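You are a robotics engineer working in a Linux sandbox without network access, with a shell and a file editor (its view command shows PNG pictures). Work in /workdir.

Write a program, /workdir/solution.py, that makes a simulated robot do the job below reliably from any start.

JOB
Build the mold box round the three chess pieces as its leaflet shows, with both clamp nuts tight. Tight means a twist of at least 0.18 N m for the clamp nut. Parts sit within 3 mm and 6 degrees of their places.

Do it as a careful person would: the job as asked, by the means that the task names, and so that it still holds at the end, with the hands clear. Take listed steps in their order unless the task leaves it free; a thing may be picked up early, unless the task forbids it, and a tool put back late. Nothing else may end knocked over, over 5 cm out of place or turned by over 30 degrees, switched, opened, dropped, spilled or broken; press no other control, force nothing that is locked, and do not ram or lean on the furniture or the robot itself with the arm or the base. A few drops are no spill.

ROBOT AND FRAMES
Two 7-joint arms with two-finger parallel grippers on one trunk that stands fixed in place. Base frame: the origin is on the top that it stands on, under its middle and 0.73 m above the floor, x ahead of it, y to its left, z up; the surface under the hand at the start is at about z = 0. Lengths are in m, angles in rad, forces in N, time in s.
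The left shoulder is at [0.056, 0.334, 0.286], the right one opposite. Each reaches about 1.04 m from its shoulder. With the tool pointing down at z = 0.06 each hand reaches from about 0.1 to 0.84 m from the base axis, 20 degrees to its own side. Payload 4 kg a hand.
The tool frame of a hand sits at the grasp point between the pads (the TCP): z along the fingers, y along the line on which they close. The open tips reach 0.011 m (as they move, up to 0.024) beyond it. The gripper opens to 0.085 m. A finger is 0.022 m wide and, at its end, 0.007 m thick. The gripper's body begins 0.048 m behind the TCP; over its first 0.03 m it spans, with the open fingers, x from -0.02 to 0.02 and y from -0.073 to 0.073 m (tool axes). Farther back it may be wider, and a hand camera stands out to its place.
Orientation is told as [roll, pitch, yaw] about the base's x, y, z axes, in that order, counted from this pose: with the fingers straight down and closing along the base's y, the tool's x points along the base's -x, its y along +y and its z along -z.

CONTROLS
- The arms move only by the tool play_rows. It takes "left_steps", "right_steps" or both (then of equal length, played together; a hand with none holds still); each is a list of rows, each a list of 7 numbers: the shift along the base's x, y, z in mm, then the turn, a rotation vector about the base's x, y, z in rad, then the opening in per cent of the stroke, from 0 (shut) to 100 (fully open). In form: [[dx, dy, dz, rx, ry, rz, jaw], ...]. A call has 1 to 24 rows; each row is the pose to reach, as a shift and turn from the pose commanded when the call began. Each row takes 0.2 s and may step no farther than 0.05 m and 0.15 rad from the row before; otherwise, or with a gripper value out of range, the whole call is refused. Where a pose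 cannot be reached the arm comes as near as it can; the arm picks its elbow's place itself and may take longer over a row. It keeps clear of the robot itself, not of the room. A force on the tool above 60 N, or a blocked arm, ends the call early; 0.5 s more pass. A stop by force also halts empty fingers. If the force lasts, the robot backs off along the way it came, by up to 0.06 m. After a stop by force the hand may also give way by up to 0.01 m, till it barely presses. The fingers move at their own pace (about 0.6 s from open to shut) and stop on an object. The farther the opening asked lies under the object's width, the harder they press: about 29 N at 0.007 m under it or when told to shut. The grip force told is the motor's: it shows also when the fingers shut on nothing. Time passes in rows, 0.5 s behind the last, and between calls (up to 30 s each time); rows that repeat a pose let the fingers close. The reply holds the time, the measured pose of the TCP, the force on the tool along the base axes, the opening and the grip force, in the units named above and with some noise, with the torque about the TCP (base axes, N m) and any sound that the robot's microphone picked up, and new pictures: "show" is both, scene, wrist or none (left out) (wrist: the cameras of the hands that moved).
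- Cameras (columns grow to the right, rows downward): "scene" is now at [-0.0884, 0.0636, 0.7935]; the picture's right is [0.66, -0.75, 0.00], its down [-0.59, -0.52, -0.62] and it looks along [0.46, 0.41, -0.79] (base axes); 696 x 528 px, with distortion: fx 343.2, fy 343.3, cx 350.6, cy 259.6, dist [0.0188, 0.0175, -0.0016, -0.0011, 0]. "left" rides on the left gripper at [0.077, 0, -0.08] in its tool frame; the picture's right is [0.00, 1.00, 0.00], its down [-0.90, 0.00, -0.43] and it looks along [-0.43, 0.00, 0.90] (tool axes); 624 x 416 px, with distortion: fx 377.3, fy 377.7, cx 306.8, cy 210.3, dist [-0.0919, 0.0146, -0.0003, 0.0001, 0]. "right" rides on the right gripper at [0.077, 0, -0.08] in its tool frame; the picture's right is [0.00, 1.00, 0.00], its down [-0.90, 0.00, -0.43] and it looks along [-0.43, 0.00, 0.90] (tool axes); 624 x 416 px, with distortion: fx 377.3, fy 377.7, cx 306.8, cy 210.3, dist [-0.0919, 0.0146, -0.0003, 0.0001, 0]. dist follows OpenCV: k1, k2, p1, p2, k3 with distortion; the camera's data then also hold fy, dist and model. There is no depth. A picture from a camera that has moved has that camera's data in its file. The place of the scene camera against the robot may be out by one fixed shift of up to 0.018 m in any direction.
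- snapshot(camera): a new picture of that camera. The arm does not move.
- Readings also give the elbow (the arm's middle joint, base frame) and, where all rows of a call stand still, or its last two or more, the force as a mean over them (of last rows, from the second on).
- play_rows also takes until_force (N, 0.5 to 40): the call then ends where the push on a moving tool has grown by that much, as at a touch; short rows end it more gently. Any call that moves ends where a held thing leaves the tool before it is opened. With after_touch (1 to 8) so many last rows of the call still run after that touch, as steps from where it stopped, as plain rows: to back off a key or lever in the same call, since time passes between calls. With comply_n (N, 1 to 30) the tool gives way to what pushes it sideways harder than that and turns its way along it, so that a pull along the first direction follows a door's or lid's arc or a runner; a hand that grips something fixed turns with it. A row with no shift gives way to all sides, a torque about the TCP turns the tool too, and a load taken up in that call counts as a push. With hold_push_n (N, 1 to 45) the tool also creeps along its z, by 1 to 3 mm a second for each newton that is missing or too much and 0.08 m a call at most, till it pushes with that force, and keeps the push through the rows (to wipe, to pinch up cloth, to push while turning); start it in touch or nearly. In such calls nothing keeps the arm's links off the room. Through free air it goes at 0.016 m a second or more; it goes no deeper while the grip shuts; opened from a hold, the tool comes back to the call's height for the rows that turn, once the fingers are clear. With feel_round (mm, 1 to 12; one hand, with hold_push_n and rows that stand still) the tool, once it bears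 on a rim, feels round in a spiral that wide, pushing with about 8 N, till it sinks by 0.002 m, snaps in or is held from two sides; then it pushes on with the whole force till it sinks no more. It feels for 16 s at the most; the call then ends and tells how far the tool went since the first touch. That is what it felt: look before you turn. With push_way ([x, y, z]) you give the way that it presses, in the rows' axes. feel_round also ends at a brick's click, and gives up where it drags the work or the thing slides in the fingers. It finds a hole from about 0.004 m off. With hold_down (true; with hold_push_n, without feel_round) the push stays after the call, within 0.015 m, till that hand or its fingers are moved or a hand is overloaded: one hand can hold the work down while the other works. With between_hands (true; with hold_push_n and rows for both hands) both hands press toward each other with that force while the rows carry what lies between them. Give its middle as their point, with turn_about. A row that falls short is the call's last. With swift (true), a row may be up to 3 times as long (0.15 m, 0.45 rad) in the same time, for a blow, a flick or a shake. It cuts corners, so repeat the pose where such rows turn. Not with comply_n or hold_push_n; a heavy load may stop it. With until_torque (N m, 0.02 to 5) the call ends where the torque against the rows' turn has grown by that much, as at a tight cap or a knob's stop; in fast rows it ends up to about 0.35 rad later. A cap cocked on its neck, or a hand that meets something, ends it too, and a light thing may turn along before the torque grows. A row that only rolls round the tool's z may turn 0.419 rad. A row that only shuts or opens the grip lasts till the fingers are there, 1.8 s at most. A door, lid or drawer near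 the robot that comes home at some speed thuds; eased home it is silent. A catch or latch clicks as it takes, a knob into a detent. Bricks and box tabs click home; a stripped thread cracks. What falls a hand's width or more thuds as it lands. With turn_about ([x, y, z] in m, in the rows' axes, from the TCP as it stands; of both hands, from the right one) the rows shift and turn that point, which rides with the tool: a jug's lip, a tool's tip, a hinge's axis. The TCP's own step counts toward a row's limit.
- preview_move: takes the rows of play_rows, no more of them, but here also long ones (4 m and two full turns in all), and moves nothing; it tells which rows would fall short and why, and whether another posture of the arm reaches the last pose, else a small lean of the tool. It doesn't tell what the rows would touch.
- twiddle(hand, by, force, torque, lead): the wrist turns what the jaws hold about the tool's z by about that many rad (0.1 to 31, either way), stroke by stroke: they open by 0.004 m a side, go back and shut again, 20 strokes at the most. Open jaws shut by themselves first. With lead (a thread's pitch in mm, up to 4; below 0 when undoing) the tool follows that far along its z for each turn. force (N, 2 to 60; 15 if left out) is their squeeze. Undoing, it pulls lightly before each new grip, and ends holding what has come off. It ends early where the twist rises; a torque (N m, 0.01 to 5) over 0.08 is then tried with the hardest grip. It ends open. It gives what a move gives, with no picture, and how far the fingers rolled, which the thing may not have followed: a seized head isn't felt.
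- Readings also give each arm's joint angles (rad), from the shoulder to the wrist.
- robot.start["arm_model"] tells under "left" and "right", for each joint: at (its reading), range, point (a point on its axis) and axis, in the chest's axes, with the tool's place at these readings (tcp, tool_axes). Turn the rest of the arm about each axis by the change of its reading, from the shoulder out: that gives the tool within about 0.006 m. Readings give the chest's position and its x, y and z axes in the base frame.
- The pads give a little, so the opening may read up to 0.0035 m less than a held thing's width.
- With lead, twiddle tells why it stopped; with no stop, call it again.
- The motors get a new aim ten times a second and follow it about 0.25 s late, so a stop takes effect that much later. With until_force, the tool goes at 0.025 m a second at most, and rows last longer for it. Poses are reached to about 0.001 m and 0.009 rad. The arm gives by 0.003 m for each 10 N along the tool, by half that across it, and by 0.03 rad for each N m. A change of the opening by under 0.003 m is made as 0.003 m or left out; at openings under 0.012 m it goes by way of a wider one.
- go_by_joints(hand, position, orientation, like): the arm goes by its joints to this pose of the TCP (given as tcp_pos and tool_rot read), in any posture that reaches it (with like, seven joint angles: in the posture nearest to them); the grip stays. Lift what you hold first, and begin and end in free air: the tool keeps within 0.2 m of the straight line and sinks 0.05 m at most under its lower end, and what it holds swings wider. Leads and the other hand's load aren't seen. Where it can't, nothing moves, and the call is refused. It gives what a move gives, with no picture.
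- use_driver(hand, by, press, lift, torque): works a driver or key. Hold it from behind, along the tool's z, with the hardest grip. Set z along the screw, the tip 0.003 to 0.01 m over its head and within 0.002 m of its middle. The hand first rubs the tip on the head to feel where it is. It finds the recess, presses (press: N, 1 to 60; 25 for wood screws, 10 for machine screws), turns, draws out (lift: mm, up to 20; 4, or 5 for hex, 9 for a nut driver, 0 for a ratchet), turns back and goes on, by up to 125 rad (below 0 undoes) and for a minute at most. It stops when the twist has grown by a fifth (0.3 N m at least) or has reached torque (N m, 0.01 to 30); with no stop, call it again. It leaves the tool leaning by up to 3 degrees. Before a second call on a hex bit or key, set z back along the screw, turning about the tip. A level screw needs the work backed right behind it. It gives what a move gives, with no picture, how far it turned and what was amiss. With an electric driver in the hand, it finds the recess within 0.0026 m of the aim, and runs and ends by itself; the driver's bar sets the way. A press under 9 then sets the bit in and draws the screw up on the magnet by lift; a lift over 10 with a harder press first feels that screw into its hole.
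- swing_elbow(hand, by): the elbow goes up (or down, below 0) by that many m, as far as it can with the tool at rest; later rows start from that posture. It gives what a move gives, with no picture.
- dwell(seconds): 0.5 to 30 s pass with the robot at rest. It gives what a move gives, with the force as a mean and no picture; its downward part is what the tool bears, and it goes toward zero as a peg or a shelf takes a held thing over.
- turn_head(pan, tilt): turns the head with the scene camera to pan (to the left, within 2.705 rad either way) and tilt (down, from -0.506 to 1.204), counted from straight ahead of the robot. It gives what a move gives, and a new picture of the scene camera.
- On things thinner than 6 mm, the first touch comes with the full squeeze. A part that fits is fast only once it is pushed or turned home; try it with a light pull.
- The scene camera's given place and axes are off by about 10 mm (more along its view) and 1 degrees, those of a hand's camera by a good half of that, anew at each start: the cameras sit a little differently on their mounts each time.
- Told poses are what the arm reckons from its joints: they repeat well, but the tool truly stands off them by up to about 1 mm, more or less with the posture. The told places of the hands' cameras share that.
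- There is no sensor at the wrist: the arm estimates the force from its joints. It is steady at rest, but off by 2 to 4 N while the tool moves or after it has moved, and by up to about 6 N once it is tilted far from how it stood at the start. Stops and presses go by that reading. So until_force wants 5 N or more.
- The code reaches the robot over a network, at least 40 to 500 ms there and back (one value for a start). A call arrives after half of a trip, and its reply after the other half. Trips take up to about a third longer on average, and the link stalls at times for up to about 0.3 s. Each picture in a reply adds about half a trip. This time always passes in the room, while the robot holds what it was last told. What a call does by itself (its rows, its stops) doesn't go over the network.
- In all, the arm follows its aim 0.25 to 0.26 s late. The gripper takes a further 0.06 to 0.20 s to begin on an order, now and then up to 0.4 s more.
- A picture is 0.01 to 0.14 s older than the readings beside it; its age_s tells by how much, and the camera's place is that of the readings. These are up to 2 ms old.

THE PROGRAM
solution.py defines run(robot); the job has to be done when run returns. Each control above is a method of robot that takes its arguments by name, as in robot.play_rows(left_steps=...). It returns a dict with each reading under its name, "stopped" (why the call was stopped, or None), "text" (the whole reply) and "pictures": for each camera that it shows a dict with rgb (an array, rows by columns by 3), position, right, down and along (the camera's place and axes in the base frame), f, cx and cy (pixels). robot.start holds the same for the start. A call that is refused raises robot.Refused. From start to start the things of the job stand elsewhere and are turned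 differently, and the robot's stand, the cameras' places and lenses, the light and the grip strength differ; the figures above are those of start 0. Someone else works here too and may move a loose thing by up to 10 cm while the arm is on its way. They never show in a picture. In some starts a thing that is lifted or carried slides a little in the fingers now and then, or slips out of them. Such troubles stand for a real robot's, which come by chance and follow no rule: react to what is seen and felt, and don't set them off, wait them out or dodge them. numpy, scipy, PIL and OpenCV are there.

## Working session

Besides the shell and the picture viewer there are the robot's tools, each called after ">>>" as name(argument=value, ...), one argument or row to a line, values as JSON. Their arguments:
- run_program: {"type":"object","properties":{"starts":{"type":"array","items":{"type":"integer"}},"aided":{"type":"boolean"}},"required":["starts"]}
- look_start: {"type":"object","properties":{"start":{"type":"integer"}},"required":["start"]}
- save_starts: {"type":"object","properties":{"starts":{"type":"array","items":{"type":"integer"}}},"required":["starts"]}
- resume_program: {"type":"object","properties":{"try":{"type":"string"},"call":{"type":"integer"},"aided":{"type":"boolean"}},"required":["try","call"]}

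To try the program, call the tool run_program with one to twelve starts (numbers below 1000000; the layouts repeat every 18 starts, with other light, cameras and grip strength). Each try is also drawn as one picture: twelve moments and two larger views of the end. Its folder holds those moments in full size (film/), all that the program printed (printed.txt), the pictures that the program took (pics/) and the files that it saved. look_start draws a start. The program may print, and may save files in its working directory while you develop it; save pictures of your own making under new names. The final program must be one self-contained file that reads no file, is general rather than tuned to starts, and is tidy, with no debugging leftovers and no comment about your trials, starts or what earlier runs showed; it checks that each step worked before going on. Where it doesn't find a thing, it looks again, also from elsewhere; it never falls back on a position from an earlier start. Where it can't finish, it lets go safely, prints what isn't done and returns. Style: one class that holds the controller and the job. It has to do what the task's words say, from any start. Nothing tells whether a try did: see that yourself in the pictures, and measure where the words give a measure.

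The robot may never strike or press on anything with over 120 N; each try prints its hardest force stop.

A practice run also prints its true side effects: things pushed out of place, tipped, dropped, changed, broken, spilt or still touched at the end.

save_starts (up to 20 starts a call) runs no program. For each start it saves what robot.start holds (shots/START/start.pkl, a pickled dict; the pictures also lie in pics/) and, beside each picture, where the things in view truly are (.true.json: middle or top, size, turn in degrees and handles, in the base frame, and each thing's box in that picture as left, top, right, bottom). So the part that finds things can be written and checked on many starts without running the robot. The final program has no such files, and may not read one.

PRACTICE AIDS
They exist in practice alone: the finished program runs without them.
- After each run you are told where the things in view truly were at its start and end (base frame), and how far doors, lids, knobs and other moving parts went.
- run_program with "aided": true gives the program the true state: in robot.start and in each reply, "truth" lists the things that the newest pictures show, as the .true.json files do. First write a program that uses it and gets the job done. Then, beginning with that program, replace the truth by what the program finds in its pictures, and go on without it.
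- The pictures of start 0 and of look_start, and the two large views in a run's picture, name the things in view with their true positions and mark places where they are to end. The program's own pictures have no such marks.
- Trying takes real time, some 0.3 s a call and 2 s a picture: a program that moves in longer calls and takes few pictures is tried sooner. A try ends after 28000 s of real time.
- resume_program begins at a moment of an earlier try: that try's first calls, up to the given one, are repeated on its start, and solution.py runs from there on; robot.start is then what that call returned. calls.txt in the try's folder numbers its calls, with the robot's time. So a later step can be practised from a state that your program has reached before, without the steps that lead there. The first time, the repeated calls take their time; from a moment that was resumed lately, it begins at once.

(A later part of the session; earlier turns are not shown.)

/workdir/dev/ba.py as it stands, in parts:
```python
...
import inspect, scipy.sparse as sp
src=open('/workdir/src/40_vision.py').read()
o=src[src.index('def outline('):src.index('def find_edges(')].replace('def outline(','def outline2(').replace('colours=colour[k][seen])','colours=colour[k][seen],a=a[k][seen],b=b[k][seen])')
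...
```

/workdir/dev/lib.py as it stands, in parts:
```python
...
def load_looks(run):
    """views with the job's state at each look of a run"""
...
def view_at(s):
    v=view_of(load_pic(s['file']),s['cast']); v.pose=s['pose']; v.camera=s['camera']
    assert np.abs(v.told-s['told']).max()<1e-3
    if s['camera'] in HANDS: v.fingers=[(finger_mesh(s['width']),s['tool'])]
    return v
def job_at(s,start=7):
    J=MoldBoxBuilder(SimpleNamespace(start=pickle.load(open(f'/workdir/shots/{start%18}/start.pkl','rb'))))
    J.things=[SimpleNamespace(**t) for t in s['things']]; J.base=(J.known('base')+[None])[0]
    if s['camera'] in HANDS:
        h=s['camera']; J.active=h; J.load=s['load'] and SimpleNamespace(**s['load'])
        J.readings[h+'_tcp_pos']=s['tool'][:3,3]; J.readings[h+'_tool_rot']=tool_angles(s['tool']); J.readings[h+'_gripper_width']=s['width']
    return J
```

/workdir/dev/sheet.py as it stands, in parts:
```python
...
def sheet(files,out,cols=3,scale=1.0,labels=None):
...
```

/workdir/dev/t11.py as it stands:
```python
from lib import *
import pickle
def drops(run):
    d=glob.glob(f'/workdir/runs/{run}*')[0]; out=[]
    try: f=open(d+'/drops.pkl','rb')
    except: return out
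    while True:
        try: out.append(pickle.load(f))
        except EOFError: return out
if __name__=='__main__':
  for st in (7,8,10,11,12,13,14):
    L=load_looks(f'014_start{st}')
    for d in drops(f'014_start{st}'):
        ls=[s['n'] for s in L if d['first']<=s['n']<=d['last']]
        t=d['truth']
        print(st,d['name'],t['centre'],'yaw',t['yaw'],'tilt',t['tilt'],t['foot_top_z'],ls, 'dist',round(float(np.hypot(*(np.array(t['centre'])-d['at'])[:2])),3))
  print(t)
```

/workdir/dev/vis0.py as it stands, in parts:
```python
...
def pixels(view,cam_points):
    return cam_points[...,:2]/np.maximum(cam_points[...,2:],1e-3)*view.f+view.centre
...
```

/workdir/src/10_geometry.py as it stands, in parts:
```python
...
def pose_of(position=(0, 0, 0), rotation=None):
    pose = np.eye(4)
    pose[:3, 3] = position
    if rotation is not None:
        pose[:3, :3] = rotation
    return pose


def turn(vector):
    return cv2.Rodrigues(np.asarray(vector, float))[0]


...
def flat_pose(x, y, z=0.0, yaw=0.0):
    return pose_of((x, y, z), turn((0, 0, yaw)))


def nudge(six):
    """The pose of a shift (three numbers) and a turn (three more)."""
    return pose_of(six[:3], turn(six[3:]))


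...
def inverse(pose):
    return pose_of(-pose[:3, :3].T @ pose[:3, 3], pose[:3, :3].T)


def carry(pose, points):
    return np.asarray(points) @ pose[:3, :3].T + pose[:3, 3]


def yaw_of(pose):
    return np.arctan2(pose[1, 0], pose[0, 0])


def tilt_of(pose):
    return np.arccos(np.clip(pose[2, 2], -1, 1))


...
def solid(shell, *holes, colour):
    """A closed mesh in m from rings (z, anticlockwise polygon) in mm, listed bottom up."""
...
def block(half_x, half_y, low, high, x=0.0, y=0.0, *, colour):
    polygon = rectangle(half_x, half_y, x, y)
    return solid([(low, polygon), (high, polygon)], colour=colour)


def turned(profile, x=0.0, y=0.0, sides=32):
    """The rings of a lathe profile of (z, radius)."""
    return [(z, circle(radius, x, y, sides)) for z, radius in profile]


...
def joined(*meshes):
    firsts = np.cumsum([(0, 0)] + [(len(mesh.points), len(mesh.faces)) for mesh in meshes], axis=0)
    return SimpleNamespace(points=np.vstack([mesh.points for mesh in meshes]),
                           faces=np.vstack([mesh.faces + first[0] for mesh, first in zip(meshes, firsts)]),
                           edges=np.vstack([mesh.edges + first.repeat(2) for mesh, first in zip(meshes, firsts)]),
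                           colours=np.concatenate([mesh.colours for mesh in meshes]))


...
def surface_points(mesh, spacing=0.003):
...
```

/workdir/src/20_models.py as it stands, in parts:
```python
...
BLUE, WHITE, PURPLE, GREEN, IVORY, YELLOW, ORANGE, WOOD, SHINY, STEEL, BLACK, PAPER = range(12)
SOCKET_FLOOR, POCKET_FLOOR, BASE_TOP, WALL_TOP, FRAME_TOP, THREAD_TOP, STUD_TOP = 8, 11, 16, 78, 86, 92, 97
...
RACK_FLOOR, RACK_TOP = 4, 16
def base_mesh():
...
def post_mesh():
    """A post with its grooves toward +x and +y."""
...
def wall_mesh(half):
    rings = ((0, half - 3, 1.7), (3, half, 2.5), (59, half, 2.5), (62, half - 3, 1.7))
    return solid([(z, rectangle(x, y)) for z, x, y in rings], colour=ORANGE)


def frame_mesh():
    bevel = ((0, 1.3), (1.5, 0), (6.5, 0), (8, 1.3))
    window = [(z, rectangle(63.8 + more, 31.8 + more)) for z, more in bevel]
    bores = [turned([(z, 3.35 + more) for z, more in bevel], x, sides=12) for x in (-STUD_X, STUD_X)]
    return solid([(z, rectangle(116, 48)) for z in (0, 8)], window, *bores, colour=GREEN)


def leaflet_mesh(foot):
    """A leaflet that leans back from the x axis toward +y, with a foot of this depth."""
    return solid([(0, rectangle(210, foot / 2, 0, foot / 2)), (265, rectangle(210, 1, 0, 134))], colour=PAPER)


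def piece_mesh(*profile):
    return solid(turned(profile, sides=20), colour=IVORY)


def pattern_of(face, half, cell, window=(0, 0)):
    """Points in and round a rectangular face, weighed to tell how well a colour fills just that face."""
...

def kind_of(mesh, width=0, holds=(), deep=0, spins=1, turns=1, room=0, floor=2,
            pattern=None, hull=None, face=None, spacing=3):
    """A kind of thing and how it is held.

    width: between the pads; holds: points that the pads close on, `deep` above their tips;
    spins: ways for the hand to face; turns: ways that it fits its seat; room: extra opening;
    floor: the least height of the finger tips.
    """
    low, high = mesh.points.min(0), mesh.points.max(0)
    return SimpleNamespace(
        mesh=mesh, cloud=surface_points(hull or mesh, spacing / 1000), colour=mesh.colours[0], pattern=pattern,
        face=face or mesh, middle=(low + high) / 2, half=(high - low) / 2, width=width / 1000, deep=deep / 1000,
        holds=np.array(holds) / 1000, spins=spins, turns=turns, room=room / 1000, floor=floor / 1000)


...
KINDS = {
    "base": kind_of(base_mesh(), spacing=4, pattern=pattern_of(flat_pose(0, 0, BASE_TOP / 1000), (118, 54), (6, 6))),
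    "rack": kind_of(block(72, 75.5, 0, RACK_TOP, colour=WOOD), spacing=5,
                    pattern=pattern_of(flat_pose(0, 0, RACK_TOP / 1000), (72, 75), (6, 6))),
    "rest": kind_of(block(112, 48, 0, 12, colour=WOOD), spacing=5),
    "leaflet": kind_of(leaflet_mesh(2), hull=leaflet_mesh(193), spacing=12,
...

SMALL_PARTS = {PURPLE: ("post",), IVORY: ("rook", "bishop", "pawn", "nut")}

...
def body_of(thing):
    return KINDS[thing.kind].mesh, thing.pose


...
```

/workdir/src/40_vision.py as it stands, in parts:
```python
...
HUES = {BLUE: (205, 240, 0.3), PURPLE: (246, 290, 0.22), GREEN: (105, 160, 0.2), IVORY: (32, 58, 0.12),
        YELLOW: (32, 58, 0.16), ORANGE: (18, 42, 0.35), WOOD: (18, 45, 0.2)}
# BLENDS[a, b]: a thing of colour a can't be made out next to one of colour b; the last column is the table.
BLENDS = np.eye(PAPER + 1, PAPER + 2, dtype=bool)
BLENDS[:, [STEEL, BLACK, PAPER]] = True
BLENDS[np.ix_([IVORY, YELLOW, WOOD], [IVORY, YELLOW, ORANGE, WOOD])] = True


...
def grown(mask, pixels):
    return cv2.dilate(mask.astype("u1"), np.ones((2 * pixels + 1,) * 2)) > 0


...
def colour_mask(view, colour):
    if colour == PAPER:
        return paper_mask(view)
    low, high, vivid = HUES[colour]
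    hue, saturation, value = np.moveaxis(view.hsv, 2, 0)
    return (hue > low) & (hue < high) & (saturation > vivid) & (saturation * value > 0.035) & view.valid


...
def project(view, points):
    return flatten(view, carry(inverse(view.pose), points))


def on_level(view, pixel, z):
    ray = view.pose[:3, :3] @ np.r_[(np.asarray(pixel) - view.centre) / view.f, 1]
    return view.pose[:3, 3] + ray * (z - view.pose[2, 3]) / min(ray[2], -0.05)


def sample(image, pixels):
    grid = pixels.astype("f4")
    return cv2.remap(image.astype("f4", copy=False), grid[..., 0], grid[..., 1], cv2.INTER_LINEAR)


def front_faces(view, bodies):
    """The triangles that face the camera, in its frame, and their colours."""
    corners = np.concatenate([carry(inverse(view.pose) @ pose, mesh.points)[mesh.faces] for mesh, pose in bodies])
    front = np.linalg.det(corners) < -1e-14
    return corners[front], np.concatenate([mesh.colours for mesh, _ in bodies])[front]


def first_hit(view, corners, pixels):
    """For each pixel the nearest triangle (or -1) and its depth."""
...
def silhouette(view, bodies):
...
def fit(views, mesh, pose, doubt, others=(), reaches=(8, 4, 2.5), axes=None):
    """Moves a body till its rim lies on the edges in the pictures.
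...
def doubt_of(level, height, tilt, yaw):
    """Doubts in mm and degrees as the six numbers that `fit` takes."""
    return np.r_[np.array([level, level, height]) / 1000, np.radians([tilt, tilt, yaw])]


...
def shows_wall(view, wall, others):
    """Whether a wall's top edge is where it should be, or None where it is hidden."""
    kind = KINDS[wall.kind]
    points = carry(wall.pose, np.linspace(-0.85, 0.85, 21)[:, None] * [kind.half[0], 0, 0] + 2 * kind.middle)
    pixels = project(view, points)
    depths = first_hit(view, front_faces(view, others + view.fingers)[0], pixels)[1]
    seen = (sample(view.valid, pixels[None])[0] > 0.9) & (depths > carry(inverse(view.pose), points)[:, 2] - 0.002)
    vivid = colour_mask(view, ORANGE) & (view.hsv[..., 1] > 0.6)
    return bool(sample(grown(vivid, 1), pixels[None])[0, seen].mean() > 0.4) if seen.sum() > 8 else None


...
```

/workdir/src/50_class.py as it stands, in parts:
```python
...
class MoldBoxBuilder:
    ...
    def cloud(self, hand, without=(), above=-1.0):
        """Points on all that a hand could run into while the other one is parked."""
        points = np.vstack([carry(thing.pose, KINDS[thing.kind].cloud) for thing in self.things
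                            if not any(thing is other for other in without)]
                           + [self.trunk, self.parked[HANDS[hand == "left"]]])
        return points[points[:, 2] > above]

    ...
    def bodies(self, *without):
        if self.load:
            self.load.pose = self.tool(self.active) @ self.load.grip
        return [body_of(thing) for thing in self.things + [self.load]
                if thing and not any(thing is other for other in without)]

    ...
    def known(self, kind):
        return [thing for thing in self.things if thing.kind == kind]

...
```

```bash
cd /workdir; sed -n 1,22p runs/015_start5/printed.txt | cut -c1-175; python3 - <<'E'
import pickle,numpy as np
d=pickle.load(open('/workdir/shots/5/start.pkl','rb'))
print(np.round(d['arm_model']['left']['point'],3)[:3])
E
```

```text
wall 22:52:56
[  3 t12 c0 w6] unwind left [-1.545  0.222  0.077  1.244 -0.014  1.677  0.021]
[  5 t18 c0 w10] travel right [0.26 0.25 0.16] [ 0.    0.   -1.57] J [ 1.13  0.86 -0.25  1.04  0.2   1.26  0.22]
{'stopped': None, 'every row is in reach': '', 'truth': [{'name': 'mold base', 'centre': [0.373, 0.052, 0.049], 'size': [0.236, 0.108, 0.097], 'yaw': -105.0, 'tilt': 0, 'foot_
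-1.57 0.24 0.327 every row is in reach
-1.57 0.2 0.327 every row is in reach
-1.57 0.184 0.327 right hand would fall short: row 1, 2, 3 (row 1: the arm would meet the robot's body; short by 0.014 m and 0.0 rad; no clear posture reaches the last pose fr
-1.57 0.17 0.327 right hand would fall short: row 1, 2, 3 (row 1: the arm would meet the robot's body; short by 0.029 m and 0.0 rad; no clear posture reaches the last pose fro
-1.57 0.15 0.327 right hand would fall short: row 1, 2, 3 (row 1: the arm would meet the robot's body; short by 0.048 m and 0.0 rad; no clear posture reaches the last pose fro
-1.57 0.056 0.2 right hand would fall short: row 1, 2, 3 (row 1: the arm would meet the other arm; short by 0.104 m and 0.0 rad; no clear posture reaches the last pose from he
-1.57 0.056 0.22 right hand would fall short: row 1, 2, 3 (row 1: the arm would meet the other arm; short by 0.111 m and 0.0 rad; no clear posture reaches the last pose from h
-1.57 0.16 0.0 every row is in reach
-1.57 0.14 0 every row is in reach
-1.57 0.12 0 every row is in reach
-1.57 0.1 0 right hand would fall short: row 3 (row 3: the arm would meet the robot's body; short by 0.03 m and 0.0 rad; no clear posture reaches the last pose from here)
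0.0 0.24 0.327 every row is in reach
0.0 0.2 0.327 right hand would fall short: row 1, 2, 3 (row 1: the arm would meet the other arm; short by 0.026 m and 0.401 rad; no clear posture reaches the last pose from he
0.0 0.184 0.327 right hand would fall short: row 1, 2, 3 (row 1: the arm would meet the other arm; short by 0.039 m and 0.541 rad; no clear posture reaches the last pose from 
0.0 0.17 0.327 right hand would fall short: row 1, 2, 3 (row 1: the arm would meet the other arm; short by 0.049 m and 0.646 rad; no clear posture reaches the last pose from h
0.0 0.15 0.327 right hand would fall short: row 1, 2, 3 (row 1: the arm would meet the other arm; short by 0.066 m and 0.768 rad; no clear posture reaches the last pose from h
0.0 0.056 0.2 right hand would fall short: row 1, 2, 3 (row 1: the arm would meet the other arm; short by 0.13 m and 0.96 rad; another posture of the arm reaches the last pose
0.0 0.056 0.22 right hand would fall short: row 1, 2, 3 (row 1: the arm would meet the other arm; short by 0.13 m and 0.977 rad; no clear posture reaches the last pose from he
[[ 0.06   0.33  -0.128]
 [ 0.06   0.335  0.   ]
 [ 0.142  0.345  0.194]]
```

View /workdir/runs/015_start5/film.png

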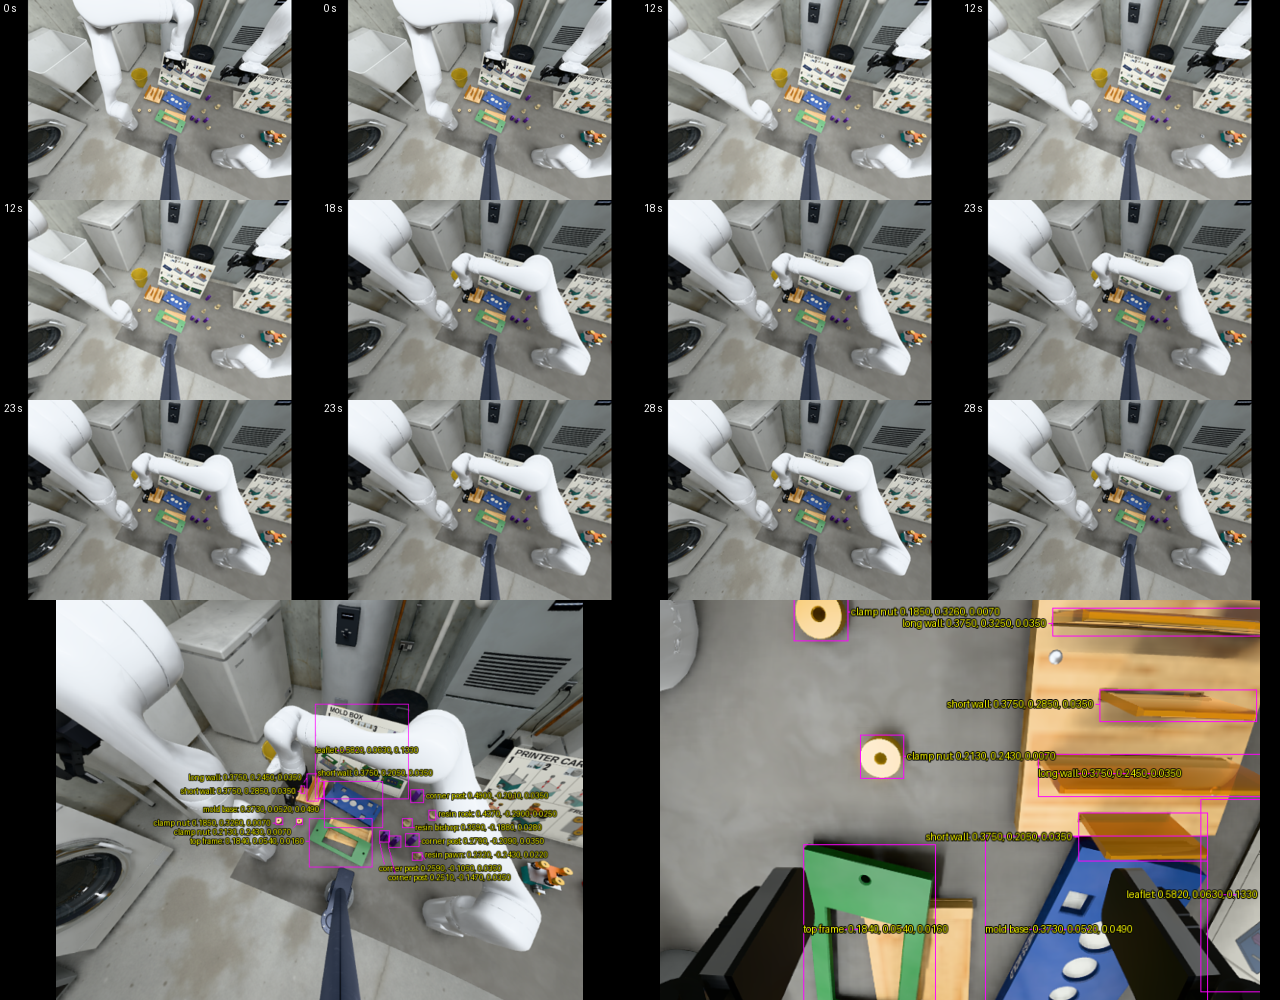

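```bash
cd /workdir/dev; cat > t15.py <<'E'
from t11 import *
import collections
acc=collections.defaultdict(list)
for st in (7,8,10,11,12,13,14):
    L=load_looks(f'014_start{st}')
    for d in drops(f'014_start{st}'):
        t=d['truth']
        for s in [s for s in L if d['first']<=s['n']<=d['last']]:
            v=view_at(s); J=job_at(s,st)
            c=project(v,np.array(t['centre'])); 
            if not(30<c[0]<650 and 30<c[1]<420): continue
            r=(18 if 'wall' in d['name'] else 4)*(1 if s['n']>d['first'] else .5); r=int(r)
            p=v.hsv[int(c[1])-r:int(c[1])+r+1,int(c[0])-r:int(c[0])+r+1].reshape(-1,3)
            if t['tilt']>20 or 'wall' not in d['name']: acc[st,d['name'].split()[-1]].append(p)
            if J.known('rack'):
                m=silhouette(v,[body_of(J.known('rack')[0])])&~grown(silhouette(v,[b for b in J.bodies() if b[0] is not KINDS['rack'].mesh]+v.fingers),5); m=~grown(~m,5)&v.valid
                if m.sum()>500 and 'wall' not in d['name'] and st in (13,) or (m.sum()>500 and d['name']=='short wall' and s['n']<130): acc[st,'wood'].append(v.hsv[m][::10])
for k in sorted(acc,key=lambda k:(k[1],k[0])):
    p=np.vstack(acc[k]); print(k,'hue',np.percentile(p[:,0],[5,25,50,75,95]).round(0),'sat',np.percentile(p[:,1],[5,25,50,75,95]).round(2),'val',np.percentile(p[:,2],[5,50,95]).round(2)) if k[1] not in('post',) else 0
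E
python3 t15.py
```

```text
(7, 'bishop') hue [42. 42. 42. 43. 44.] sat [0.22 0.25 0.26 0.27 0.3 ] val [0.62 0.97 1.03]
(10, 'bishop') hue [42. 42. 42. 43. 43.] sat [0.18 0.22 0.25 0.26 0.3 ] val [0.57 0.8  0.96]
(12, 'bishop') hue [41. 42. 42. 43. 44.] sat [0.15 0.22 0.26 0.27 0.31] val [0.54 0.7  0.87]
(13, 'bishop') hue [35. 38. 41. 42. 43.] sat [0.17 0.25 0.25 0.27 0.42] val [0.31 0.73 0.96]
(14, 'bishop') hue [42. 43. 43. 43. 44.] sat [0.18 0.24 0.26 0.27 0.28] val [0.67 0.78 0.88]
(7, 'nut') hue [33. 39. 41. 42. 44.] sat [0.24 0.4  0.69 0.81 0.98] val [0.21 0.69 1.  ]
(8, 'nut') hue [29. 38. 40. 41. 43.] sat [0.39 0.5  0.6  0.87 0.98] val [0.11 0.62 1.01]
(10, 'nut') hue [38. 39. 41. 43. 44.] sat [0.34 0.53 0.75 0.94 0.98] val [0.31 0.58 0.97]
(11, 'nut') hue [36. 38. 39. 43. 43.] sat [0.29 0.45 0.51 0.89 0.9 ] val [0.31 0.62 0.87]
(12, 'nut') hue [ 34.  96. 211. 231. 306.] sat [0.   0.   0.   0.01 0.01] val [0.52 0.55 0.62]
(13, 'nut') hue [29. 39. 40. 41. 42.] sat [0.36 0.49 0.61 0.7  0.93] val [0.21 0.86 0.95]
(14, 'nut') hue [40. 40. 42. 43. 44.] sat [0.28 0.6  0.77 0.94 1.  ] val [0.31 0.68 0.91]
(7, 'pawn') hue [41. 42. 43. 43. 45.] sat [0.23 0.28 0.3  0.34 0.45] val [0.27 0.44 0.94]
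(8, 'pawn') hue [40. 41. 41. 42. 43.] sat [0.2  0.24 0.28 0.3  0.38] val [0.4  0.72 0.91]
(10, 'pawn') hue [41. 42. 42. 43. 44.] sat [0.19 0.22 0.24 0.29 0.39] val [0.37 0.73 0.86]
(12, 'pawn') hue [41. 42. 42. 42. 43.] sat [0.21 0.24 0.27 0.29 0.33] val [0.51 0.73 0.85]
(14, 'pawn') hue [42. 43. 43. 43. 44.] sat [0.17 0.24 0.25 0.27 0.3 ] val [0.57 0.73 0.84]
(7, 'rook') hue [40. 42. 43. 43. 44.] sat [0.19 0.23 0.26 0.27 0.4 ] val [0.39 0.68 0.78]
(8, 'rook') hue [40. 41. 42. 42. 47.] sat [0.14 0.19 0.24 0.26 0.29] val [0.57 0.94 1.03]
(10, 'rook') hue [41. 42. 42. 43. 43.] sat [0.13 0.27 0.29 0.31 0.4 ] val [0.39 0.57 0.85]
(11, 'rook') hue [39. 41. 42. 42. 43.] sat [0.15 0.2  0.24 0.27 0.29] val [0.53 0.71 0.82]
(12, 'rook') hue [41. 42. 42. 42. 43.] sat [0.2  0.22 0.26 0.26 0.28] val [0.7  0.78 0.94]
(13, 'rook') hue [40. 41. 41. 42. 43.] sat [0.14 0.19 0.27 0.31 0.33] val [0.57 0.67 0.97]
(14, 'rook') hue [42. 43. 43. 49. 63.] sat [0.05 0.19 0.25 0.36 0.38] val [0.48 0.73 0.94]
(7, 'wall') hue [32. 34. 35. 37. 40.] sat [0.72 0.88 0.93 0.95 0.97] val [0.59 0.66 0.84]
(8, 'wall') hue [32. 34. 36. 36. 37.] sat [0.73 0.83 0.94 0.94 0.95] val [0.81 0.87 0.89]
(10, 'wall') hue [ 25.  34.  37.  40. 249.] sat [0.03 0.7  0.88 0.91 0.92] val [0.7  0.82 0.99]
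(11, 'wall') hue [31. 35. 36. 36. 38.] sat [0.65 0.88 0.92 0.94 0.96] val [0.65 0.74 0.89]
(12, 'wall') hue [33. 36. 37. 40. 80.] sat [0.1  0.85 0.92 0.93 0.94] val [0.68 0.75 0.95]
(13, 'wall') hue [36. 39. 39. 39. 40.] sat [0.73 0.89 0.89 0.9  0.9 ] val [0.74 0.76 0.77]
(14, 'wall') hue [35. 36. 37. 37. 40.] sat [0.79 0.9  0.91 0.93 0.94] val [0.73 0.82 0.9 ]
(7, 'wood') hue [32. 34. 35. 36. 37.] sat [0.34 0.37 0.4  0.45 0.73] val [0.33 0.76 0.84]
(10, 'wood') hue [36. 36. 37. 38. 38.] sat [0.28 0.31 0.38 0.53 0.58] val [0.57 0.85 1.  ]
(11, 'wood') hue [31. 33. 34. 35. 36.] sat [0.35 0.4  0.44 0.5  0.93] val [0.38 0.72 0.86]
(12, 'wood') hue [32. 34. 35. 37. 50.] sat [0.26 0.36 0.42 0.56 0.93] val [0.53 0.95 1.03]
(13, 'wood') hue [31. 33. 34. 35. 36.] sat [0.33 0.36 0.41 0.53 0.9 ] val [0.43 0.85 1.  ]
(14, 'wood') hue [35. 37. 38. 43. 58.] sat [0.2  0.3  0.42 0.57 0.7 ] val [0.51 0.79 0.94]
```

```bash
cd /workdir; cp -r src src_v1; python3 - <<'E'
import re
p='src/20_models.py'; s=open(p).read()
old=s[s.index('def kind_of('):s.index('SMALL_PARTS = ')]
new='''def hold_of(point, width, deep, corner=(), across=(0, 0, 0)):
    """A place where the pads close on a part, `width` apart, along y as turned by `across`.

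    The point lies so `deep` behind the middle of the pads' tips, or so far within a `corner` of the pads.
    """
    bites = [(depth, 0) for depth in deep] + [(depth, side * (11 - depth)) for depth in corner for side in (-1, 1)]
    return SimpleNamespace(point=np.array(point) / 1000, width=width / 1000, bites=np.array(bites) / 1000,
                           across=turn(np.radians(across)))


def kind_of(mesh, holds=(), spins=1, turns=1, flips=False, stances=(), room=18, floor=-np.inf,
            pattern=None, hull=None, face=None, spacing=3):
    """A kind of thing and how it is handled.

    spins: ways round its z that the holds repeat; turns: ways round that it fits its seat;
    flips: whether it fits upside down; stances: turns by which it also stays put on the table;
    room: extra opening of the fingers; floor: the least height of their tips.
    """
    low, high = mesh.points.min(0), mesh.points.max(0)
    middle = pose_of((low + high) / 2)

    def ways(count):
        return np.array([middle @ nudge([0, 0, 0, 0, over, 0]) @ flat_pose(0, 0, 0, 2 * np.pi * k / count)
                         @ inverse(middle) for over in (0, np.pi)[:1 + flips] for k in range(count)])

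    return SimpleNamespace(
        mesh=mesh, cloud=surface_points(hull or mesh, spacing / 1000), colour=mesh.colours[0], pattern=pattern,
        face=face or mesh, middle=middle[:3, 3], half=(high - low) / 2, holds=holds, spins=ways(spins),
        turns=ways(turns), stances=[turn(np.radians(stance)) for stance in ((0, 0, 0), *stances)],
        room=room / 1000, floor=floor / 1000)


def piece_kind(mesh, height, width, **more):
    return kind_of(mesh, [hold_of((0, 0, height), width, [11], [5.5])], ROUND, ROUND, stances=[(0, 100, 0)], **more)


def wall_kind(half, deep, edges):
    """A wall is held by its faces; one that lies flat is taken by two of its edges."""
    holds = [hold_of((0, 0, 54), 5, [deep])] + [hold_of(point, width, [], [3, 1.4], across)
                                                for point, width, across in edges]
    return kind_of(wall_mesh(half), holds, 2, 2, True, [(90, 0, 0)])


ROUND = 24
ROOK_STEM = ((0, 18), (7, 18), (8, 17), (12, 10.8), (36, 9.5), (36.2, 13.5))
NUT_BORE = ((0, 4), (1.5, 3), (12.5, 3), (14, 4))
LEAFLET_FACE = pose_of((0, 0.067, 0.1325), turn((np.arctan2(265, 134), 0, 0)))
KINDS = {
    "base": kind_of(base_mesh(), spacing=4, pattern=pattern_of(flat_pose(0, 0, BASE_TOP / 1000), (118, 54), (6, 6))),
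    "rack": kind_of(block(72, 75.5, 0, RACK_TOP, colour=WOOD), spacing=5,
                    pattern=pattern_of(flat_pose(0, 0, RACK_TOP / 1000), (72, 75), (6, 6))),
    "rest": kind_of(block(112, 48, 0, 12, colour=WOOD), spacing=5),
    "leaflet": kind_of(leaflet_mesh(2), hull=leaflet_mesh(193), spacing=12,
                       pattern=pattern_of(LEAFLET_FACE, (210, 148), (12, 24))),
    "rook": piece_kind(piece_mesh(*ROOK_STEM, (44, 13.5), (47, 12)), 41, 27, face=joined(
        piece_mesh(*ROOK_STEM, (40, 13.5)), solid(turned([(40, 14), (49, 14)]), colour=BLACK))),
    "bishop": piece_kind(piece_mesh((0, 15.5), (7, 15.5), (8, 14.5), (12, 9.6), (33.2, 4.8), (33.4, 8.9),
                                    (35, 8.9), (35.2, 4.5), (40.6, 8.4), (43.6, 8.4), (55, 1.8)), 37, 18),
    "pawn": piece_kind(piece_mesh((0, 13), (7, 13), (8, 12), (12, 8.4), (27.2, 4.4), (27.4, 8.9), (29, 8.9),
                                  (29.2, 4), (31.8, 6.6), (34.7, 7.8), (38.1, 7.8), (41, 6.6), (43.2, 4.2),
                                  (44.4, 1.4)), 31, 18),
    "post": kind_of(post_mesh(), [hold_of((0, 0, 57), 20, [12], [5.5]), hold_of((0, 0, 40), 20, [], [5.5])], 4,
                    stances=[(0, 90, 0), (0, 180, 0)]),
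    "long wall": wall_kind(62.5, 9, [((x, 0, 31), 62, (90, 0, 0)) for x in (0, -25, 25)]),
    "short wall": wall_kind(30.5, 6, [((0, 0, z), 61, (0, 0, 90)) for z in (36, 46)] + [((0, 0, 31), 62, (90, 0, 0))]),
    "frame": kind_of(frame_mesh(), [hold_of((x, 40, 4), 16, [7], [5.5, 3]) for x in (0, -22, 22, -40, 40)], 2, 2,
                     room=16, floor=-5, pattern=pattern_of(flat_pose(0, 0, 0.02), (116, 48), (5, 5), (64, 32))),
    "nut": kind_of(solid(turned([(0, 7), (4, 7), (4.1, 13), (14, 13)], sides=24), turned(NUT_BORE, sides=12),
                         colour=YELLOW),
                   [hold_of((0, 0, 9), 26, [4.5], [5.5, 3])], ROUND, ROUND, stances=[(0, 90, 0), (0, 180, 0)], room=16,
                   face=solid(*(turned([(13.8, radius), (14, radius)], sides=24) for radius in (12.9, 3.8)),
                              colour=SHINY)),
}
'''
s=s.replace(old,new)
open(p,'w').write(s)
p='src/40_vision.py'; s=open(p).read()
s=s.replace("ORANGE: (18, 42, 0.35)","ORANGE: (15, 44, 0.62)")
s=s.replace("""BLENDS[np.ix_([IVORY, YELLOW, WOOD], [IVORY, YELLOW, ORANGE, WOOD])] = True
""","""BLENDS[np.ix_([IVORY, YELLOW, WOOD], [IVORY, YELLOW, ORANGE, WOOD])] = BLENDS[ORANGE, YELLOW] = True
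""")
s=s.replace("""    vivid = colour_mask(view, ORANGE) & (view.hsv[..., 1] > 0.6)
    return bool(sample(grown(vivid, 1), pixels[None])[0, seen].mean() > 0.4) if seen.sum() > 8 else None
""","""    return bool(sample(grown(colour_mask(view, ORANGE), 1), pixels[None])[0, seen].mean() > 0.4) if seen.sum() > 8 else None
""")
open(p,'w').write(s)
E
cat > dev/fall.py <<'E'
def stray_mask(view, colour, bodies):
    """Where a picture has a colour that the bodies don't account for."""
    wood = grown(silhouette(view, [body for body in bodies if body[0].colours[0] == WOOD]), 3)
    alike = [body for body in bodies if BLENDS[colour, body[0].colours[0]] and body[0].colours[0] != WOOD]
    mask = colour_mask(view, colour) & ~grown(silhouette(view, alike + view.fingers), 3)
    return mask & ~(wood & (view.hsv[..., 0] < 39.5) & BLENDS[colour, WOOD])


def fit_into_patches(views, kind, spots, others, random):
    """Poses, best first, that put a part within its colour in all the pictures; each is sought from one spot."""
    fields = [np.minimum(cv2.distanceTransform((~stray_mask(view, kind.colour, others)).astype("u1"), cv2.DIST_L2, 3), 60)
              for view in views]
    points = kind.cloud[random.choice(len(kind.cloud), 90)] - kind.middle
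    points = np.vstack([points, kind.mesh.points[random.choice(len(kind.mesh.points), 30)] - kind.middle])

    def cost(middles, rotations):
        placed = middles[:, None] + points @ rotations.as_matrix().transpose(0, 2, 1)
        return (sum(np.log1p(sample(field - 3, project(view, placed)) / 3 + 1) for view, field in zip(views, fields))
                + np.maximum(-placed[..., 2], 0) * 1000).mean(1)

    middles, rotations = np.array(spots), Rotation.random(len(spots), random)
    costs = cost(middles, rotations)
    for spread in np.geomspace(1, 0.03, 240):
        steps = random.normal(size=(len(spots), 6)) * spread * (random.random((len(spots), 6)) < 0.5)
        trial = middles + 0.02 * steps[:, :3], Rotation.from_rotvec(0.6 * steps[:, 3:]) * rotations
        new = cost(*trial)
        better = new < costs
        if better.any():
            middles[better], rotations[better], costs[better] = trial[0][better], trial[1][better], new[better]
    return [pose_of(middles[k], rotations[k].as_matrix()) @ pose_of(-kind.middle) for k in np.argsort(costs)], np.sort(costs)
E
cat > dev/t16.py <<'E'
from t11 import *
exec(open('fall.py').read())
def cases(starts=(7,8,10,11,12,13,14),names=None):
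    for st in starts:
        L=load_looks(f'014_start{st}'); fallen=[]
        for d in drops(f'014_start{st}'):
            ls=[s for s in L if d['first']<=s['n']<=d['last']]
            t=d['truth']; clutter=[e['name'] for e in fallen if np.linalg.norm(np.array(e['truth']['centre'])-t['centre'])<0.07 and BLENDS[KINDS[d['name']].colour,KINDS[e['name']].colour]]
            fallen.append(d)
            if len(ls)<4 or t['centre'][2]>0.1 or (names and d['name'] not in names): continue
            J=job_at(ls[-1],st); J.load=None
            yield st,d,[view_at(s) for s in ls],J,clutter,ls
if __name__=='__main__':
  for st,d,views,J,clutter,ls in cases(names=sys.argv[1:]):
    t=d['truth']; kind=KINDS[d['name']]; rng=np.random.default_rng(0); t0=time.time()
    px=project(views[0],np.array(t['centre']))
    spots=[on_level(views[0],px,z)+rng.normal(size=3)*0.005 for z in rng.uniform(0,0.07,64)]
    poses,costs=fit_into_patches(views,kind,spots,J.bodies(),rng); t1=time.time()
    p=poses[0]; r=fit(views[1:],kind.mesh,p,doubt_of(4,4,8,8),J.bodies(),(8,4,2.5),pose_of(carry(p,kind.middle)))
    print(st,d['name'],'clutter'*bool(clutter),costs[[0,3,10,30]].round(2),np.round(1000*(carry(p,kind.middle)-t['centre']),0),'->',np.round(1000*(carry(r.pose,kind.middle)-t['centre']),1),'tilt',round(np.degrees(tilt_of(r.pose))),t['tilt'],'sup',round(r.support,2),round(r.miss,2),r.count,round(t1-t0,1),round(time.time()-t1,1))
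E
cd dev; python3 t16.py
```

```text
7 short wall  [0.44 0.5  0.68 0.77] [-0.  1.  0.] -> [-0.2 -0.3  0.1] tilt 92 73 sup 0.89 0.47 688 0.3 0.1
7 long wall clutter [0.76 0.8  0.82 1.5 ] [-0.  1. -1.] -> [0.5 1.2 0.8] tilt 68 71 sup 0.72 0.68 909 0.4 0.3
7 post  [0.03 0.04 0.04 0.07] [ 0. -0.  1.] -> [ 0.4 -0.3 -0.3] tilt 90 90 sup 0.93 0.4 646 0.3 0.1
7 rook  [0.02 0.03 0.03 0.33] [-0. -1.  0.] -> [-0.7 -0.5  0.7] tilt 96 96 sup 0.59 0.87 588 0.4 0.1
7 bishop  [0.03 0.04 0.06 0.09] [-1. -0.  0.] -> [-1.2 -0.5  0.4] tilt 102 101 sup 0.86 0.55 502 0.3 0.1
7 pawn  [0.26 0.27 0.28 0.32] [-0. -1. -0.] -> [-0.1 -0.4  1.9] tilt 0 0 sup 0.88 0.51 348 0.4 0.1
7 nut  [0.87 0.89 0.91 0.97] [-1.  1. -3.] -> [-1.3  1.3 -3.1] tilt 101 180 sup 0.0 inf 0 0.3 0.0
7 long wall  [0.69 0.71 1.03 1.95] [1. 1. 1.] -> [ 0.1  0.6 -0.5] tilt 91 90 sup 0.83 0.52 1093 0.4 0.1
7 short wall clutter [0.1  0.13 0.14 0.23] [-6. 10. 17.] -> [-5.6 11.1 20.3] tilt 79 71 sup 0.22 1.58 675 0.4 0.0
7 post  [0.1  0.13 0.14 0.17] [-1. -1. -1.] -> [-0.5 -0.2 -0.6] tilt 110 70 sup 0.77 0.6 613 0.4 0.0
8 long wall  [1.13 1.16 1.26 1.63] [ 2. -2. -1.] -> [-0.3  0.6  1. ] tilt 99 99 sup 0.7 0.7 938 0.4 0.2
8 post  [0.03 0.03 0.04 0.08] [ 0. -1.  1.] -> [-0.1 -0.8  0.8] tilt 90 90 sup 0.75 0.57 596 0.3 0.1
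8 rook  [0.04 0.05 0.06 0.29] [1. 0. 1.] -> [1.1 0.3 1.4] tilt 97 96 sup 0.54 1.04 548 0.4 0.1
8 pawn  [0.23 0.26 0.3  0.93] [-0. -1.  2.] -> [ 0.4 -0.8  1.4] tilt 100 100 sup 0.58 1.0 427 0.4 0.1
8 nut  [0.08 0.19 0.21 0.24] [72. 28. -9.] -> [ 69.8  30.2 -10. ] tilt 92 0 sup 0.18 1.69 193 0.4 0.1
8 long wall  [0.29 0.3  0.37 0.41] [-0.  7. -3.] -> [0.1 0.7 0.1] tilt 180 0 sup 0.85 0.43 628 0.4 0.1
10 short wall  [1.   1.01 1.08 1.4 ] [-0. -3. -2.] -> [ 0.8 -1.8  0.4] tilt 90 90 sup 0.7 0.7 736 0.4 0.1
10 long wall  [0.52 0.55 0.62 0.98] [-0.  1. -3.] -> [-0.1  0.5  0.8] tilt 90 90 sup 0.68 0.78 1155 0.5 0.1
10 post  [0.13 0.13 0.15 0.18] [-2.  0. -1.] -> [-0.8 -0.7 -0.6] tilt 85 85 sup 0.73 0.83 626 0.4 0.1
10 rook  [0.03 0.03 0.04 0.35] [-1.  0. -1.] -> [-0.8  0.2 -3.2] tilt 1 0 sup 0.59 0.93 478 0.4 0.1
10 bishop clutter [0.42 0.45 0.48 1.53] [-0. -0. -0.] -> [ 0.1 -0.7  0. ] tilt 103 101 sup 0.64 0.81 471 0.4 0.1
10 pawn  [0.   0.09 0.09 0.13] [-67.  11.  -1.] -> [-67.6   9.7  -8.1] tilt 99 63 sup 0.15 1.71 445 0.4 0.1
10 nut clutter [0.   0.   0.05 0.08] [-74.   4.   7.] -> [-74.4   4.9  14.5] tilt 161 90 sup 0.07 1.86 310 0.4 0.0
10 long wall clutter [0.38 0.43 0.48 0.59] [-22. -18.  -9.] -> [-22.2 -17.6  -6.3] tilt 91 90 sup 0.34 1.4 1048 0.3 0.1
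10 short wall clutter [0.89 0.9  0.95 1.28] [-2.  1. -5.] -> [-0.7 -0.1 -1.6] tilt 91 90 sup 0.87 0.53 612 0.4 0.1
10 post  [0.2  0.21 0.26 0.37] [-2. -0.  0.] -> [-0.9 -0.2 -1. ] tilt 90 90 sup 0.82 0.54 560 0.4 0.0
11 short wall  [0.6  0.63 0.67 1.01] [ 3.  2. -3.] -> [1.7 1.3 0.9] tilt 87 92 sup 0.47 1.16 781 0.5 0.1
11 long wall  [0.56 0.62 0.92 1.37] [ 2. -1.  0.] -> [1.3 1.3 1.5] tilt 72 108 sup 0.64 0.85 1223 0.4 0.1
11 rook  [1.42 1.43 1.45 1.57] [-3.  0.  1.] -> [-0.5 -0.2  0.1] tilt 96 97 sup 0.6 0.95 488 0.3 0.1
11 nut  [0.   0.   0.   0.07] [13. 48. 11.] -> [11.1 47.4 10.1] tilt 109 0 sup 0.19 1.65 308 0.3 0.1
11 long wall clutter [0.55 0.62 0.71 0.87] [ -9. -26.  11.] -> [ -9.6 -25.2  12.1] tilt 117 90 sup 0.15 1.72 1096 0.4 0.3
11 short wall  [0.77 0.82 0.87 1.05] [ 1.  0. -7.] -> [-0.1  0.3 -0.3] tilt 91 90 sup 0.84 0.58 744 0.5 0.1
12 short wall  [0.69 0.71 0.75 1.2 ] [ 0. -1. -2.] -> [ 0.1 -1.1 -0. ] tilt 91 93 sup 0.77 0.54 723 0.4 0.1
12 long wall  [1.5  1.51 1.72 2.16] [-19.   4.  23.] -> [-18.4   5.   22.2] tilt 141 90 sup 0.16 1.7 840 0.4 0.1
12 post  [0.06 0.07 0.08 0.14] [-1. -1.  1.] -> [-0.5 -0.2 -0.6] tilt 91 90 sup 0.58 1.0 433 0.3 0.1
12 rook  [0.01 0.01 0.02 0.31] [ 1.  0. -0.] -> [ 0.1 -0.1 -1.1] tilt 96 97 sup 0.58 0.92 542 0.4 0.1
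12 bishop clutter [0.64 0.67 0.71 0.78] [ 1. -2.  1.] -> [-1.1 -0.8 -0.3] tilt 100 101 sup 0.61 0.92 510 0.4 0.1
12 pawn  [0.02 0.03 0.04 0.68] [-0. -1.  1.] -> [-0.3 -0.5  1.2] tilt 100 100 sup 0.78 0.66 450 0.4 0.2
12 long wall  [0.62 0.71 0.98 1.65] [-15. -85.  14.] -> [-16.6 -83.7  14.8] tilt 72 0 sup 0.14 1.74 730 0.4 0.0
12 short wall clutter [0.1  0.13 0.14 0.18] [-27. -48.  -7.] -> [-28.4 -47.5  -4.7] tilt 107 0 sup 0.31 1.45 346 0.4 0.0
12 post clutter [0.01 0.02 0.02 0.05] [ -6. -26.  12.] -> [ -5.3 -24.6  10.7] tilt 108 90 sup 0.21 1.59 575 0.3 0.0
13 short wall  [2.77 3.78 3.91 4.22] [ -19. -161.  148.] -> [ -18.7 -160.6  147.5] tilt 92 0 sup 0.0 inf 0 0.3 0.0
13 long wall clutter [3.78 4.37 4.67 5.02] [ 72. -72.   8.] -> [ 73.3 -67.6   7.9] tilt 96 0 sup 0.13 1.75 567 0.3 0.1
13 post  [0.05 0.05 0.06 0.1 ] [-0. -1.  1.] -> [ 0.3 -0.8 -0.2] tilt 90 90 sup 0.88 0.42 611 0.3 0.1
13 rook  [0.2  0.2  0.25 0.52] [ 1.  0. -1.] -> [ 0.6 -0.  -0.5] tilt 0 0 sup 0.82 0.56 477 0.3 0.1
13 bishop  [0.39 0.4  0.44 1.04] [ 2.  1. -1.] -> [-0.1  0.9 -0.9] tilt 101 101 sup 0.73 0.71 483 0.3 0.1
13 nut clutter [1.03 1.06 1.09 1.2 ] [-5. -3.  6.] -> [-5.6 -1.7  2.3] tilt 109 0 sup 0.46 1.16 178 0.3 0.1
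13 short wall  [0.96 1.41 1.56 1.98] [ -31. -148.   14.] -> [ -33.2 -142.1   15.2] tilt 97 90 sup 0.39 1.31 333 0.3 0.0
13 post  [0.11 0.12 0.12 0.16] [ 1.  1. -2.] -> [ 0.1  0.7 -1.4] tilt 93 86 sup 0.53 1.04 666 0.3 0.1
14 short wall  [0.74 0.76 0.77 1.23] [-0.  0. -1.] -> [-0.   1.3 -0.5] tilt 90 90 sup 0.9 0.48 773 0.3 0.1
14 long wall  [0.53 0.59 1.27 1.59] [0. 0. 2.] -> [-0.8  0.5 -0.1] tilt 111 109 sup 0.86 0.53 1071 0.3 0.1
14 post  [0.03 0.03 0.04 0.07] [0. 1. 1.] -> [0.1 0.6 0.5] tilt 90 90 sup 0.82 0.51 634 0.3 0.1
14 rook  [0.65 0.67 0.7  0.94] [ 1.  1. -1.] -> [ 0.8  1.1 -2.5] tilt 1 0 sup 0.53 0.97 442 0.3 0.1
14 bishop  [0.01 0.02 0.02 0.54] [ 0. -1. -1.] -> [-0.3 -1.  -1.5] tilt 102 101 sup 0.55 0.96 532 0.4 0.2
14 pawn  [0.02 0.03 0.03 0.61] [ 1. -1.  1.] -> [ 0.5 -0.8  1. ] tilt 100 100 sup 0.75 0.7 446 0.3 0.1
14 nut clutter [0. 0. 0. 0.] [  6.  18. -10.] -> [ 4.4 19.7 -5.6] tilt 36 72 sup 0.1 1.8 280 0.3 0.1
14 long wall  [1.09 1.11 1.17 1.31] [-1.  4. -4.] -> [-0.6  0.   0.2] tilt 173 7 sup 0.91 0.37 663 0.3 0.4
14 post  [0.04 0.04 0.05 0.12] [1. 1. 1.] -> [1.  0.6 0.1] tilt 90 90 sup 0.76 0.61 683 0.4 0.1
```

```bash
cd /workdir/dev; grep -h "measure post True" ../runs/013_start[24]/printed.txt | cut -c1-150 | head -8; cat >> fall.py <<'E'


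def unevenness(view, mesh, pose, others):
    """How unevenly each flat face of a body is lit in a picture; it is least where the faces truly lie."""
    rows, columns = np.nonzero(~grown(~(silhouette(view, [(mesh, pose)]) & view.valid), 1))
    own = front_faces(view, [(mesh, pose)])[0]
    if len(rows) < 100:
        return 0.0
    hit = first_hit(view, front_faces(view, [(mesh, pose)] + others + view.fingers)[0], np.c_[columns, rows])[0]
    mine = (hit >= 0) & (hit < len(own))
    planes = np.unique(np.linalg.solve(own, np.ones((len(own), 3, 1)))[..., 0].round(1), axis=0, return_inverse=True)[1]
    faces, light = planes.ravel()[hit[mine]], np.log(np.maximum(view.rgb[rows, columns].sum(1)[mine], 1))
    means = np.bincount(faces, light) / np.maximum(np.bincount(faces), 1)
    return np.abs(light - means[faces]).sum() / max(mine.sum(), 1)
E
cat > t17.py <<'E'
from t16 import *
for st,d,views,J,clutter,ls in cases(names=['post']):
    t=d['truth']; kind=KINDS[d['name']]; rng=np.random.default_rng(0); t0=time.time(); B=J.bodies()
    px=project(views[0],np.array(t['centre']))
    spots=[on_level(views[0],px,z)+rng.normal(size=3)*0.005 for z in rng.uniform(0,0.07,64)]
    poses,costs=fit_into_patches(views,kind,spots,B,rng); t1=time.time()
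    p=poses[0]; p=fit(views[1:],kind.mesh,p,doubt_of(4,4,8,8),B,(8,4,2.5),pose_of(carry(p,kind.middle))).pose
    M=pose_of(kind.middle); out=[]
    for over in (0,np.pi):
        for k in range(4):
            q=p@M@nudge([0,0,0,0,over,0])@flat_pose(0,0,0,k*np.pi/2)@inverse(M); ax=pose_of(carry(q,kind.middle))
            q=fit(views[1:],kind.mesh,q,doubt_of(2,2,4,4),B,(4,2.5),ax).pose
            rs=[fit([v],kind.mesh,q,doubt_of(.7,.7,.7,.7),B,(3,2.5),ax) for v in views[1:]]
            out.append((np.mean([unevenness(v,kind.mesh,r.pose,B) for v,r in zip(views[1:],rs)]),np.mean([r.miss for r in rs]),np.degrees(yaw_of(q)),np.degrees(tilt_of(q)),q[2,0]))
    out=np.array(sorted(out)); print(st,ls[1]['n'],'truth',t['yaw'],t['tilt'],' | '.join(f'{o[0]:.4f} m{o[1]:.3f} y{o[2]:.0f} t{o[3]:.0f} xz{o[4]:.1f}' for o in out[:3]),round(time.time()-t1,1))
E
python3 t17.py
```

```text
[485 t1446 c95 w1202] measure post True [272. -48.   0.] [ -0.    0.  109.9] err [-1.   0.  -0.5] yaw -0 tilt 0
[503 t1482 c97 w1240] measure post True [ 413.5 -149.7    0. ] [ -0.   -0.  -18.8] err [-0.5  0.3 -0.5] yaw 0 tilt 0
[526 t1540 c99 w1290] measure post True [139.1 163.2   0.1] [ -0.    0.  120.3] err [ 0.1  0.2 -0.4] yaw 1 tilt 0
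[545 t1580 c101 w1330] measure post True [ 592.4 -174.8   -0.1] [ -0.   -0.  -36.7] err [ 0.4  0.2 -0.6] yaw 0 tilt 0
[162 t404 c50 w450] measure post True [357.2 399.2   0.1] [-0. -0. 46.] err [ 0.2  0.2 -0.4] yaw -0 tilt 0
[165 t410 c51 w456] measure post True [357.8 399.5   0.1] [-0.  -0.  46.3] err [ 0.8  0.5 -0.4] yaw 0 tilt 0
[183 t440 c54 w501] measure post True [349.5 331.4   0. ] [ -0.   -0.  100.6] err [ 0.5  0.4 -0.5] yaw -0 tilt 0
[200 t470 c56 w542] measure post True [187.5 347.7   0.2] [-0.  -0.   0.6] err [-0.5 -0.3 -0.3] yaw -0 tilt 0
7 154 truth -8.0 90 0.1232 m0.280 y178 t90 xz1.0 | 0.1257 m0.283 y172 t90 xz-0.0 | 0.1308 m0.275 y-8 t90 xz0.0 0.8
7 302 truth 172.0 70 0.1335 m0.457 y172 t69 xz-0.0 | 0.1366 m0.484 y-100 t110 xz0.9 | 0.1375 m0.504 y-100 t70 xz0.9 0.6
8 136 truth -80.0 90 0.1316 m0.263 y102 t90 xz-0.0 | 0.1348 m0.283 y97 t90 xz1.0 | 0.1370 m0.280 y95 t90 xz1.0 1.2
10 112 truth 91.0 85 0.1197 m0.377 y95 t85 xz1.0 | 0.1201 m0.392 y-119 t95 xz0.1 | 0.1272 m0.386 y61 t85 xz-0.1 1.7
10 263 truth 27.0 90 0.1371 m0.323 y30 t90 xz1.0 | 0.1392 m0.345 y53 t90 xz-0.0 | 0.1405 m0.332 y-126 t90 xz0.0 0.7
12 116 truth 167.0 90 0.1598 m0.782 y112 t91 xz1.0 | 0.1642 m0.784 y-172 t91 xz-0.0 | 0.1688 m0.784 y8 t89 xz-0.0 0.9
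12 255 truth -173.0 90 0.3687 m1.477 y-12 t71 xz0.1 | 0.3705 m1.546 y100 t72 xz0.9 | 0.3709 m1.487 y100 t108 xz0.9 0.6
13 107 truth -2.0 90 0.0760 m0.237 y178 t90 xz1.0 | 0.0774 m0.235 y-2 t90 xz0.0 | 0.0799 m0.262 y178 t90 xz-0.0 1.2
13 229 truth -20.0 86 0.0653 m0.913 y-20 t86 xz0.1 | 0.0679 m0.932 y3 t93 xz-1.0 | 0.0684 m0.973 y-173 t86 xz1.0 0.7
14 158 truth -100.0 90 0.0921 m0.235 y66 t90 xz-1.0 | 0.0956 m0.226 y-100 t90 xz-0.0 | 0.0984 m0.324 y-100 t90 xz-0.0 0.9
14 282 truth 87.0 90 0.0900 m0.347 y87 t90 xz0.0 | 0.0919 m0.370 y57 t90 xz-1.0 | 0.0932 m0.459 y60 t90 xz-1.0 0.7
```

```bash
cd /workdir/dev; cat > t18.py <<'E'
from t16 import *
ims=[];labs=[]
for st,d,views,J,clutter,ls in cases((7,8,13,14),names=['post']):
    t=d['truth']
    if t['tilt']!=90: continue
    for v,s in zip(views[1:],ls[1:]):
        c=project(v,np.array(t['centre'])); im=np.clip(v.rgb[...,::-1]*1.2,0,255).astype('u1'); sc=2.8
        ims.append(cv2.warpAffine(im,np.array([[sc,0,200-c[0]*sc],[0,sc,200-c[1]*sc]]),(400,400),flags=cv2.INTER_CUBIC)); labs.append(f"{st} {s['n']} y{t['yaw']}")
sheet(ims[:12],'/workdir/v/drops.jpg',4,1,labs)
E
python3 t18.py
```

```text
(no output)
```

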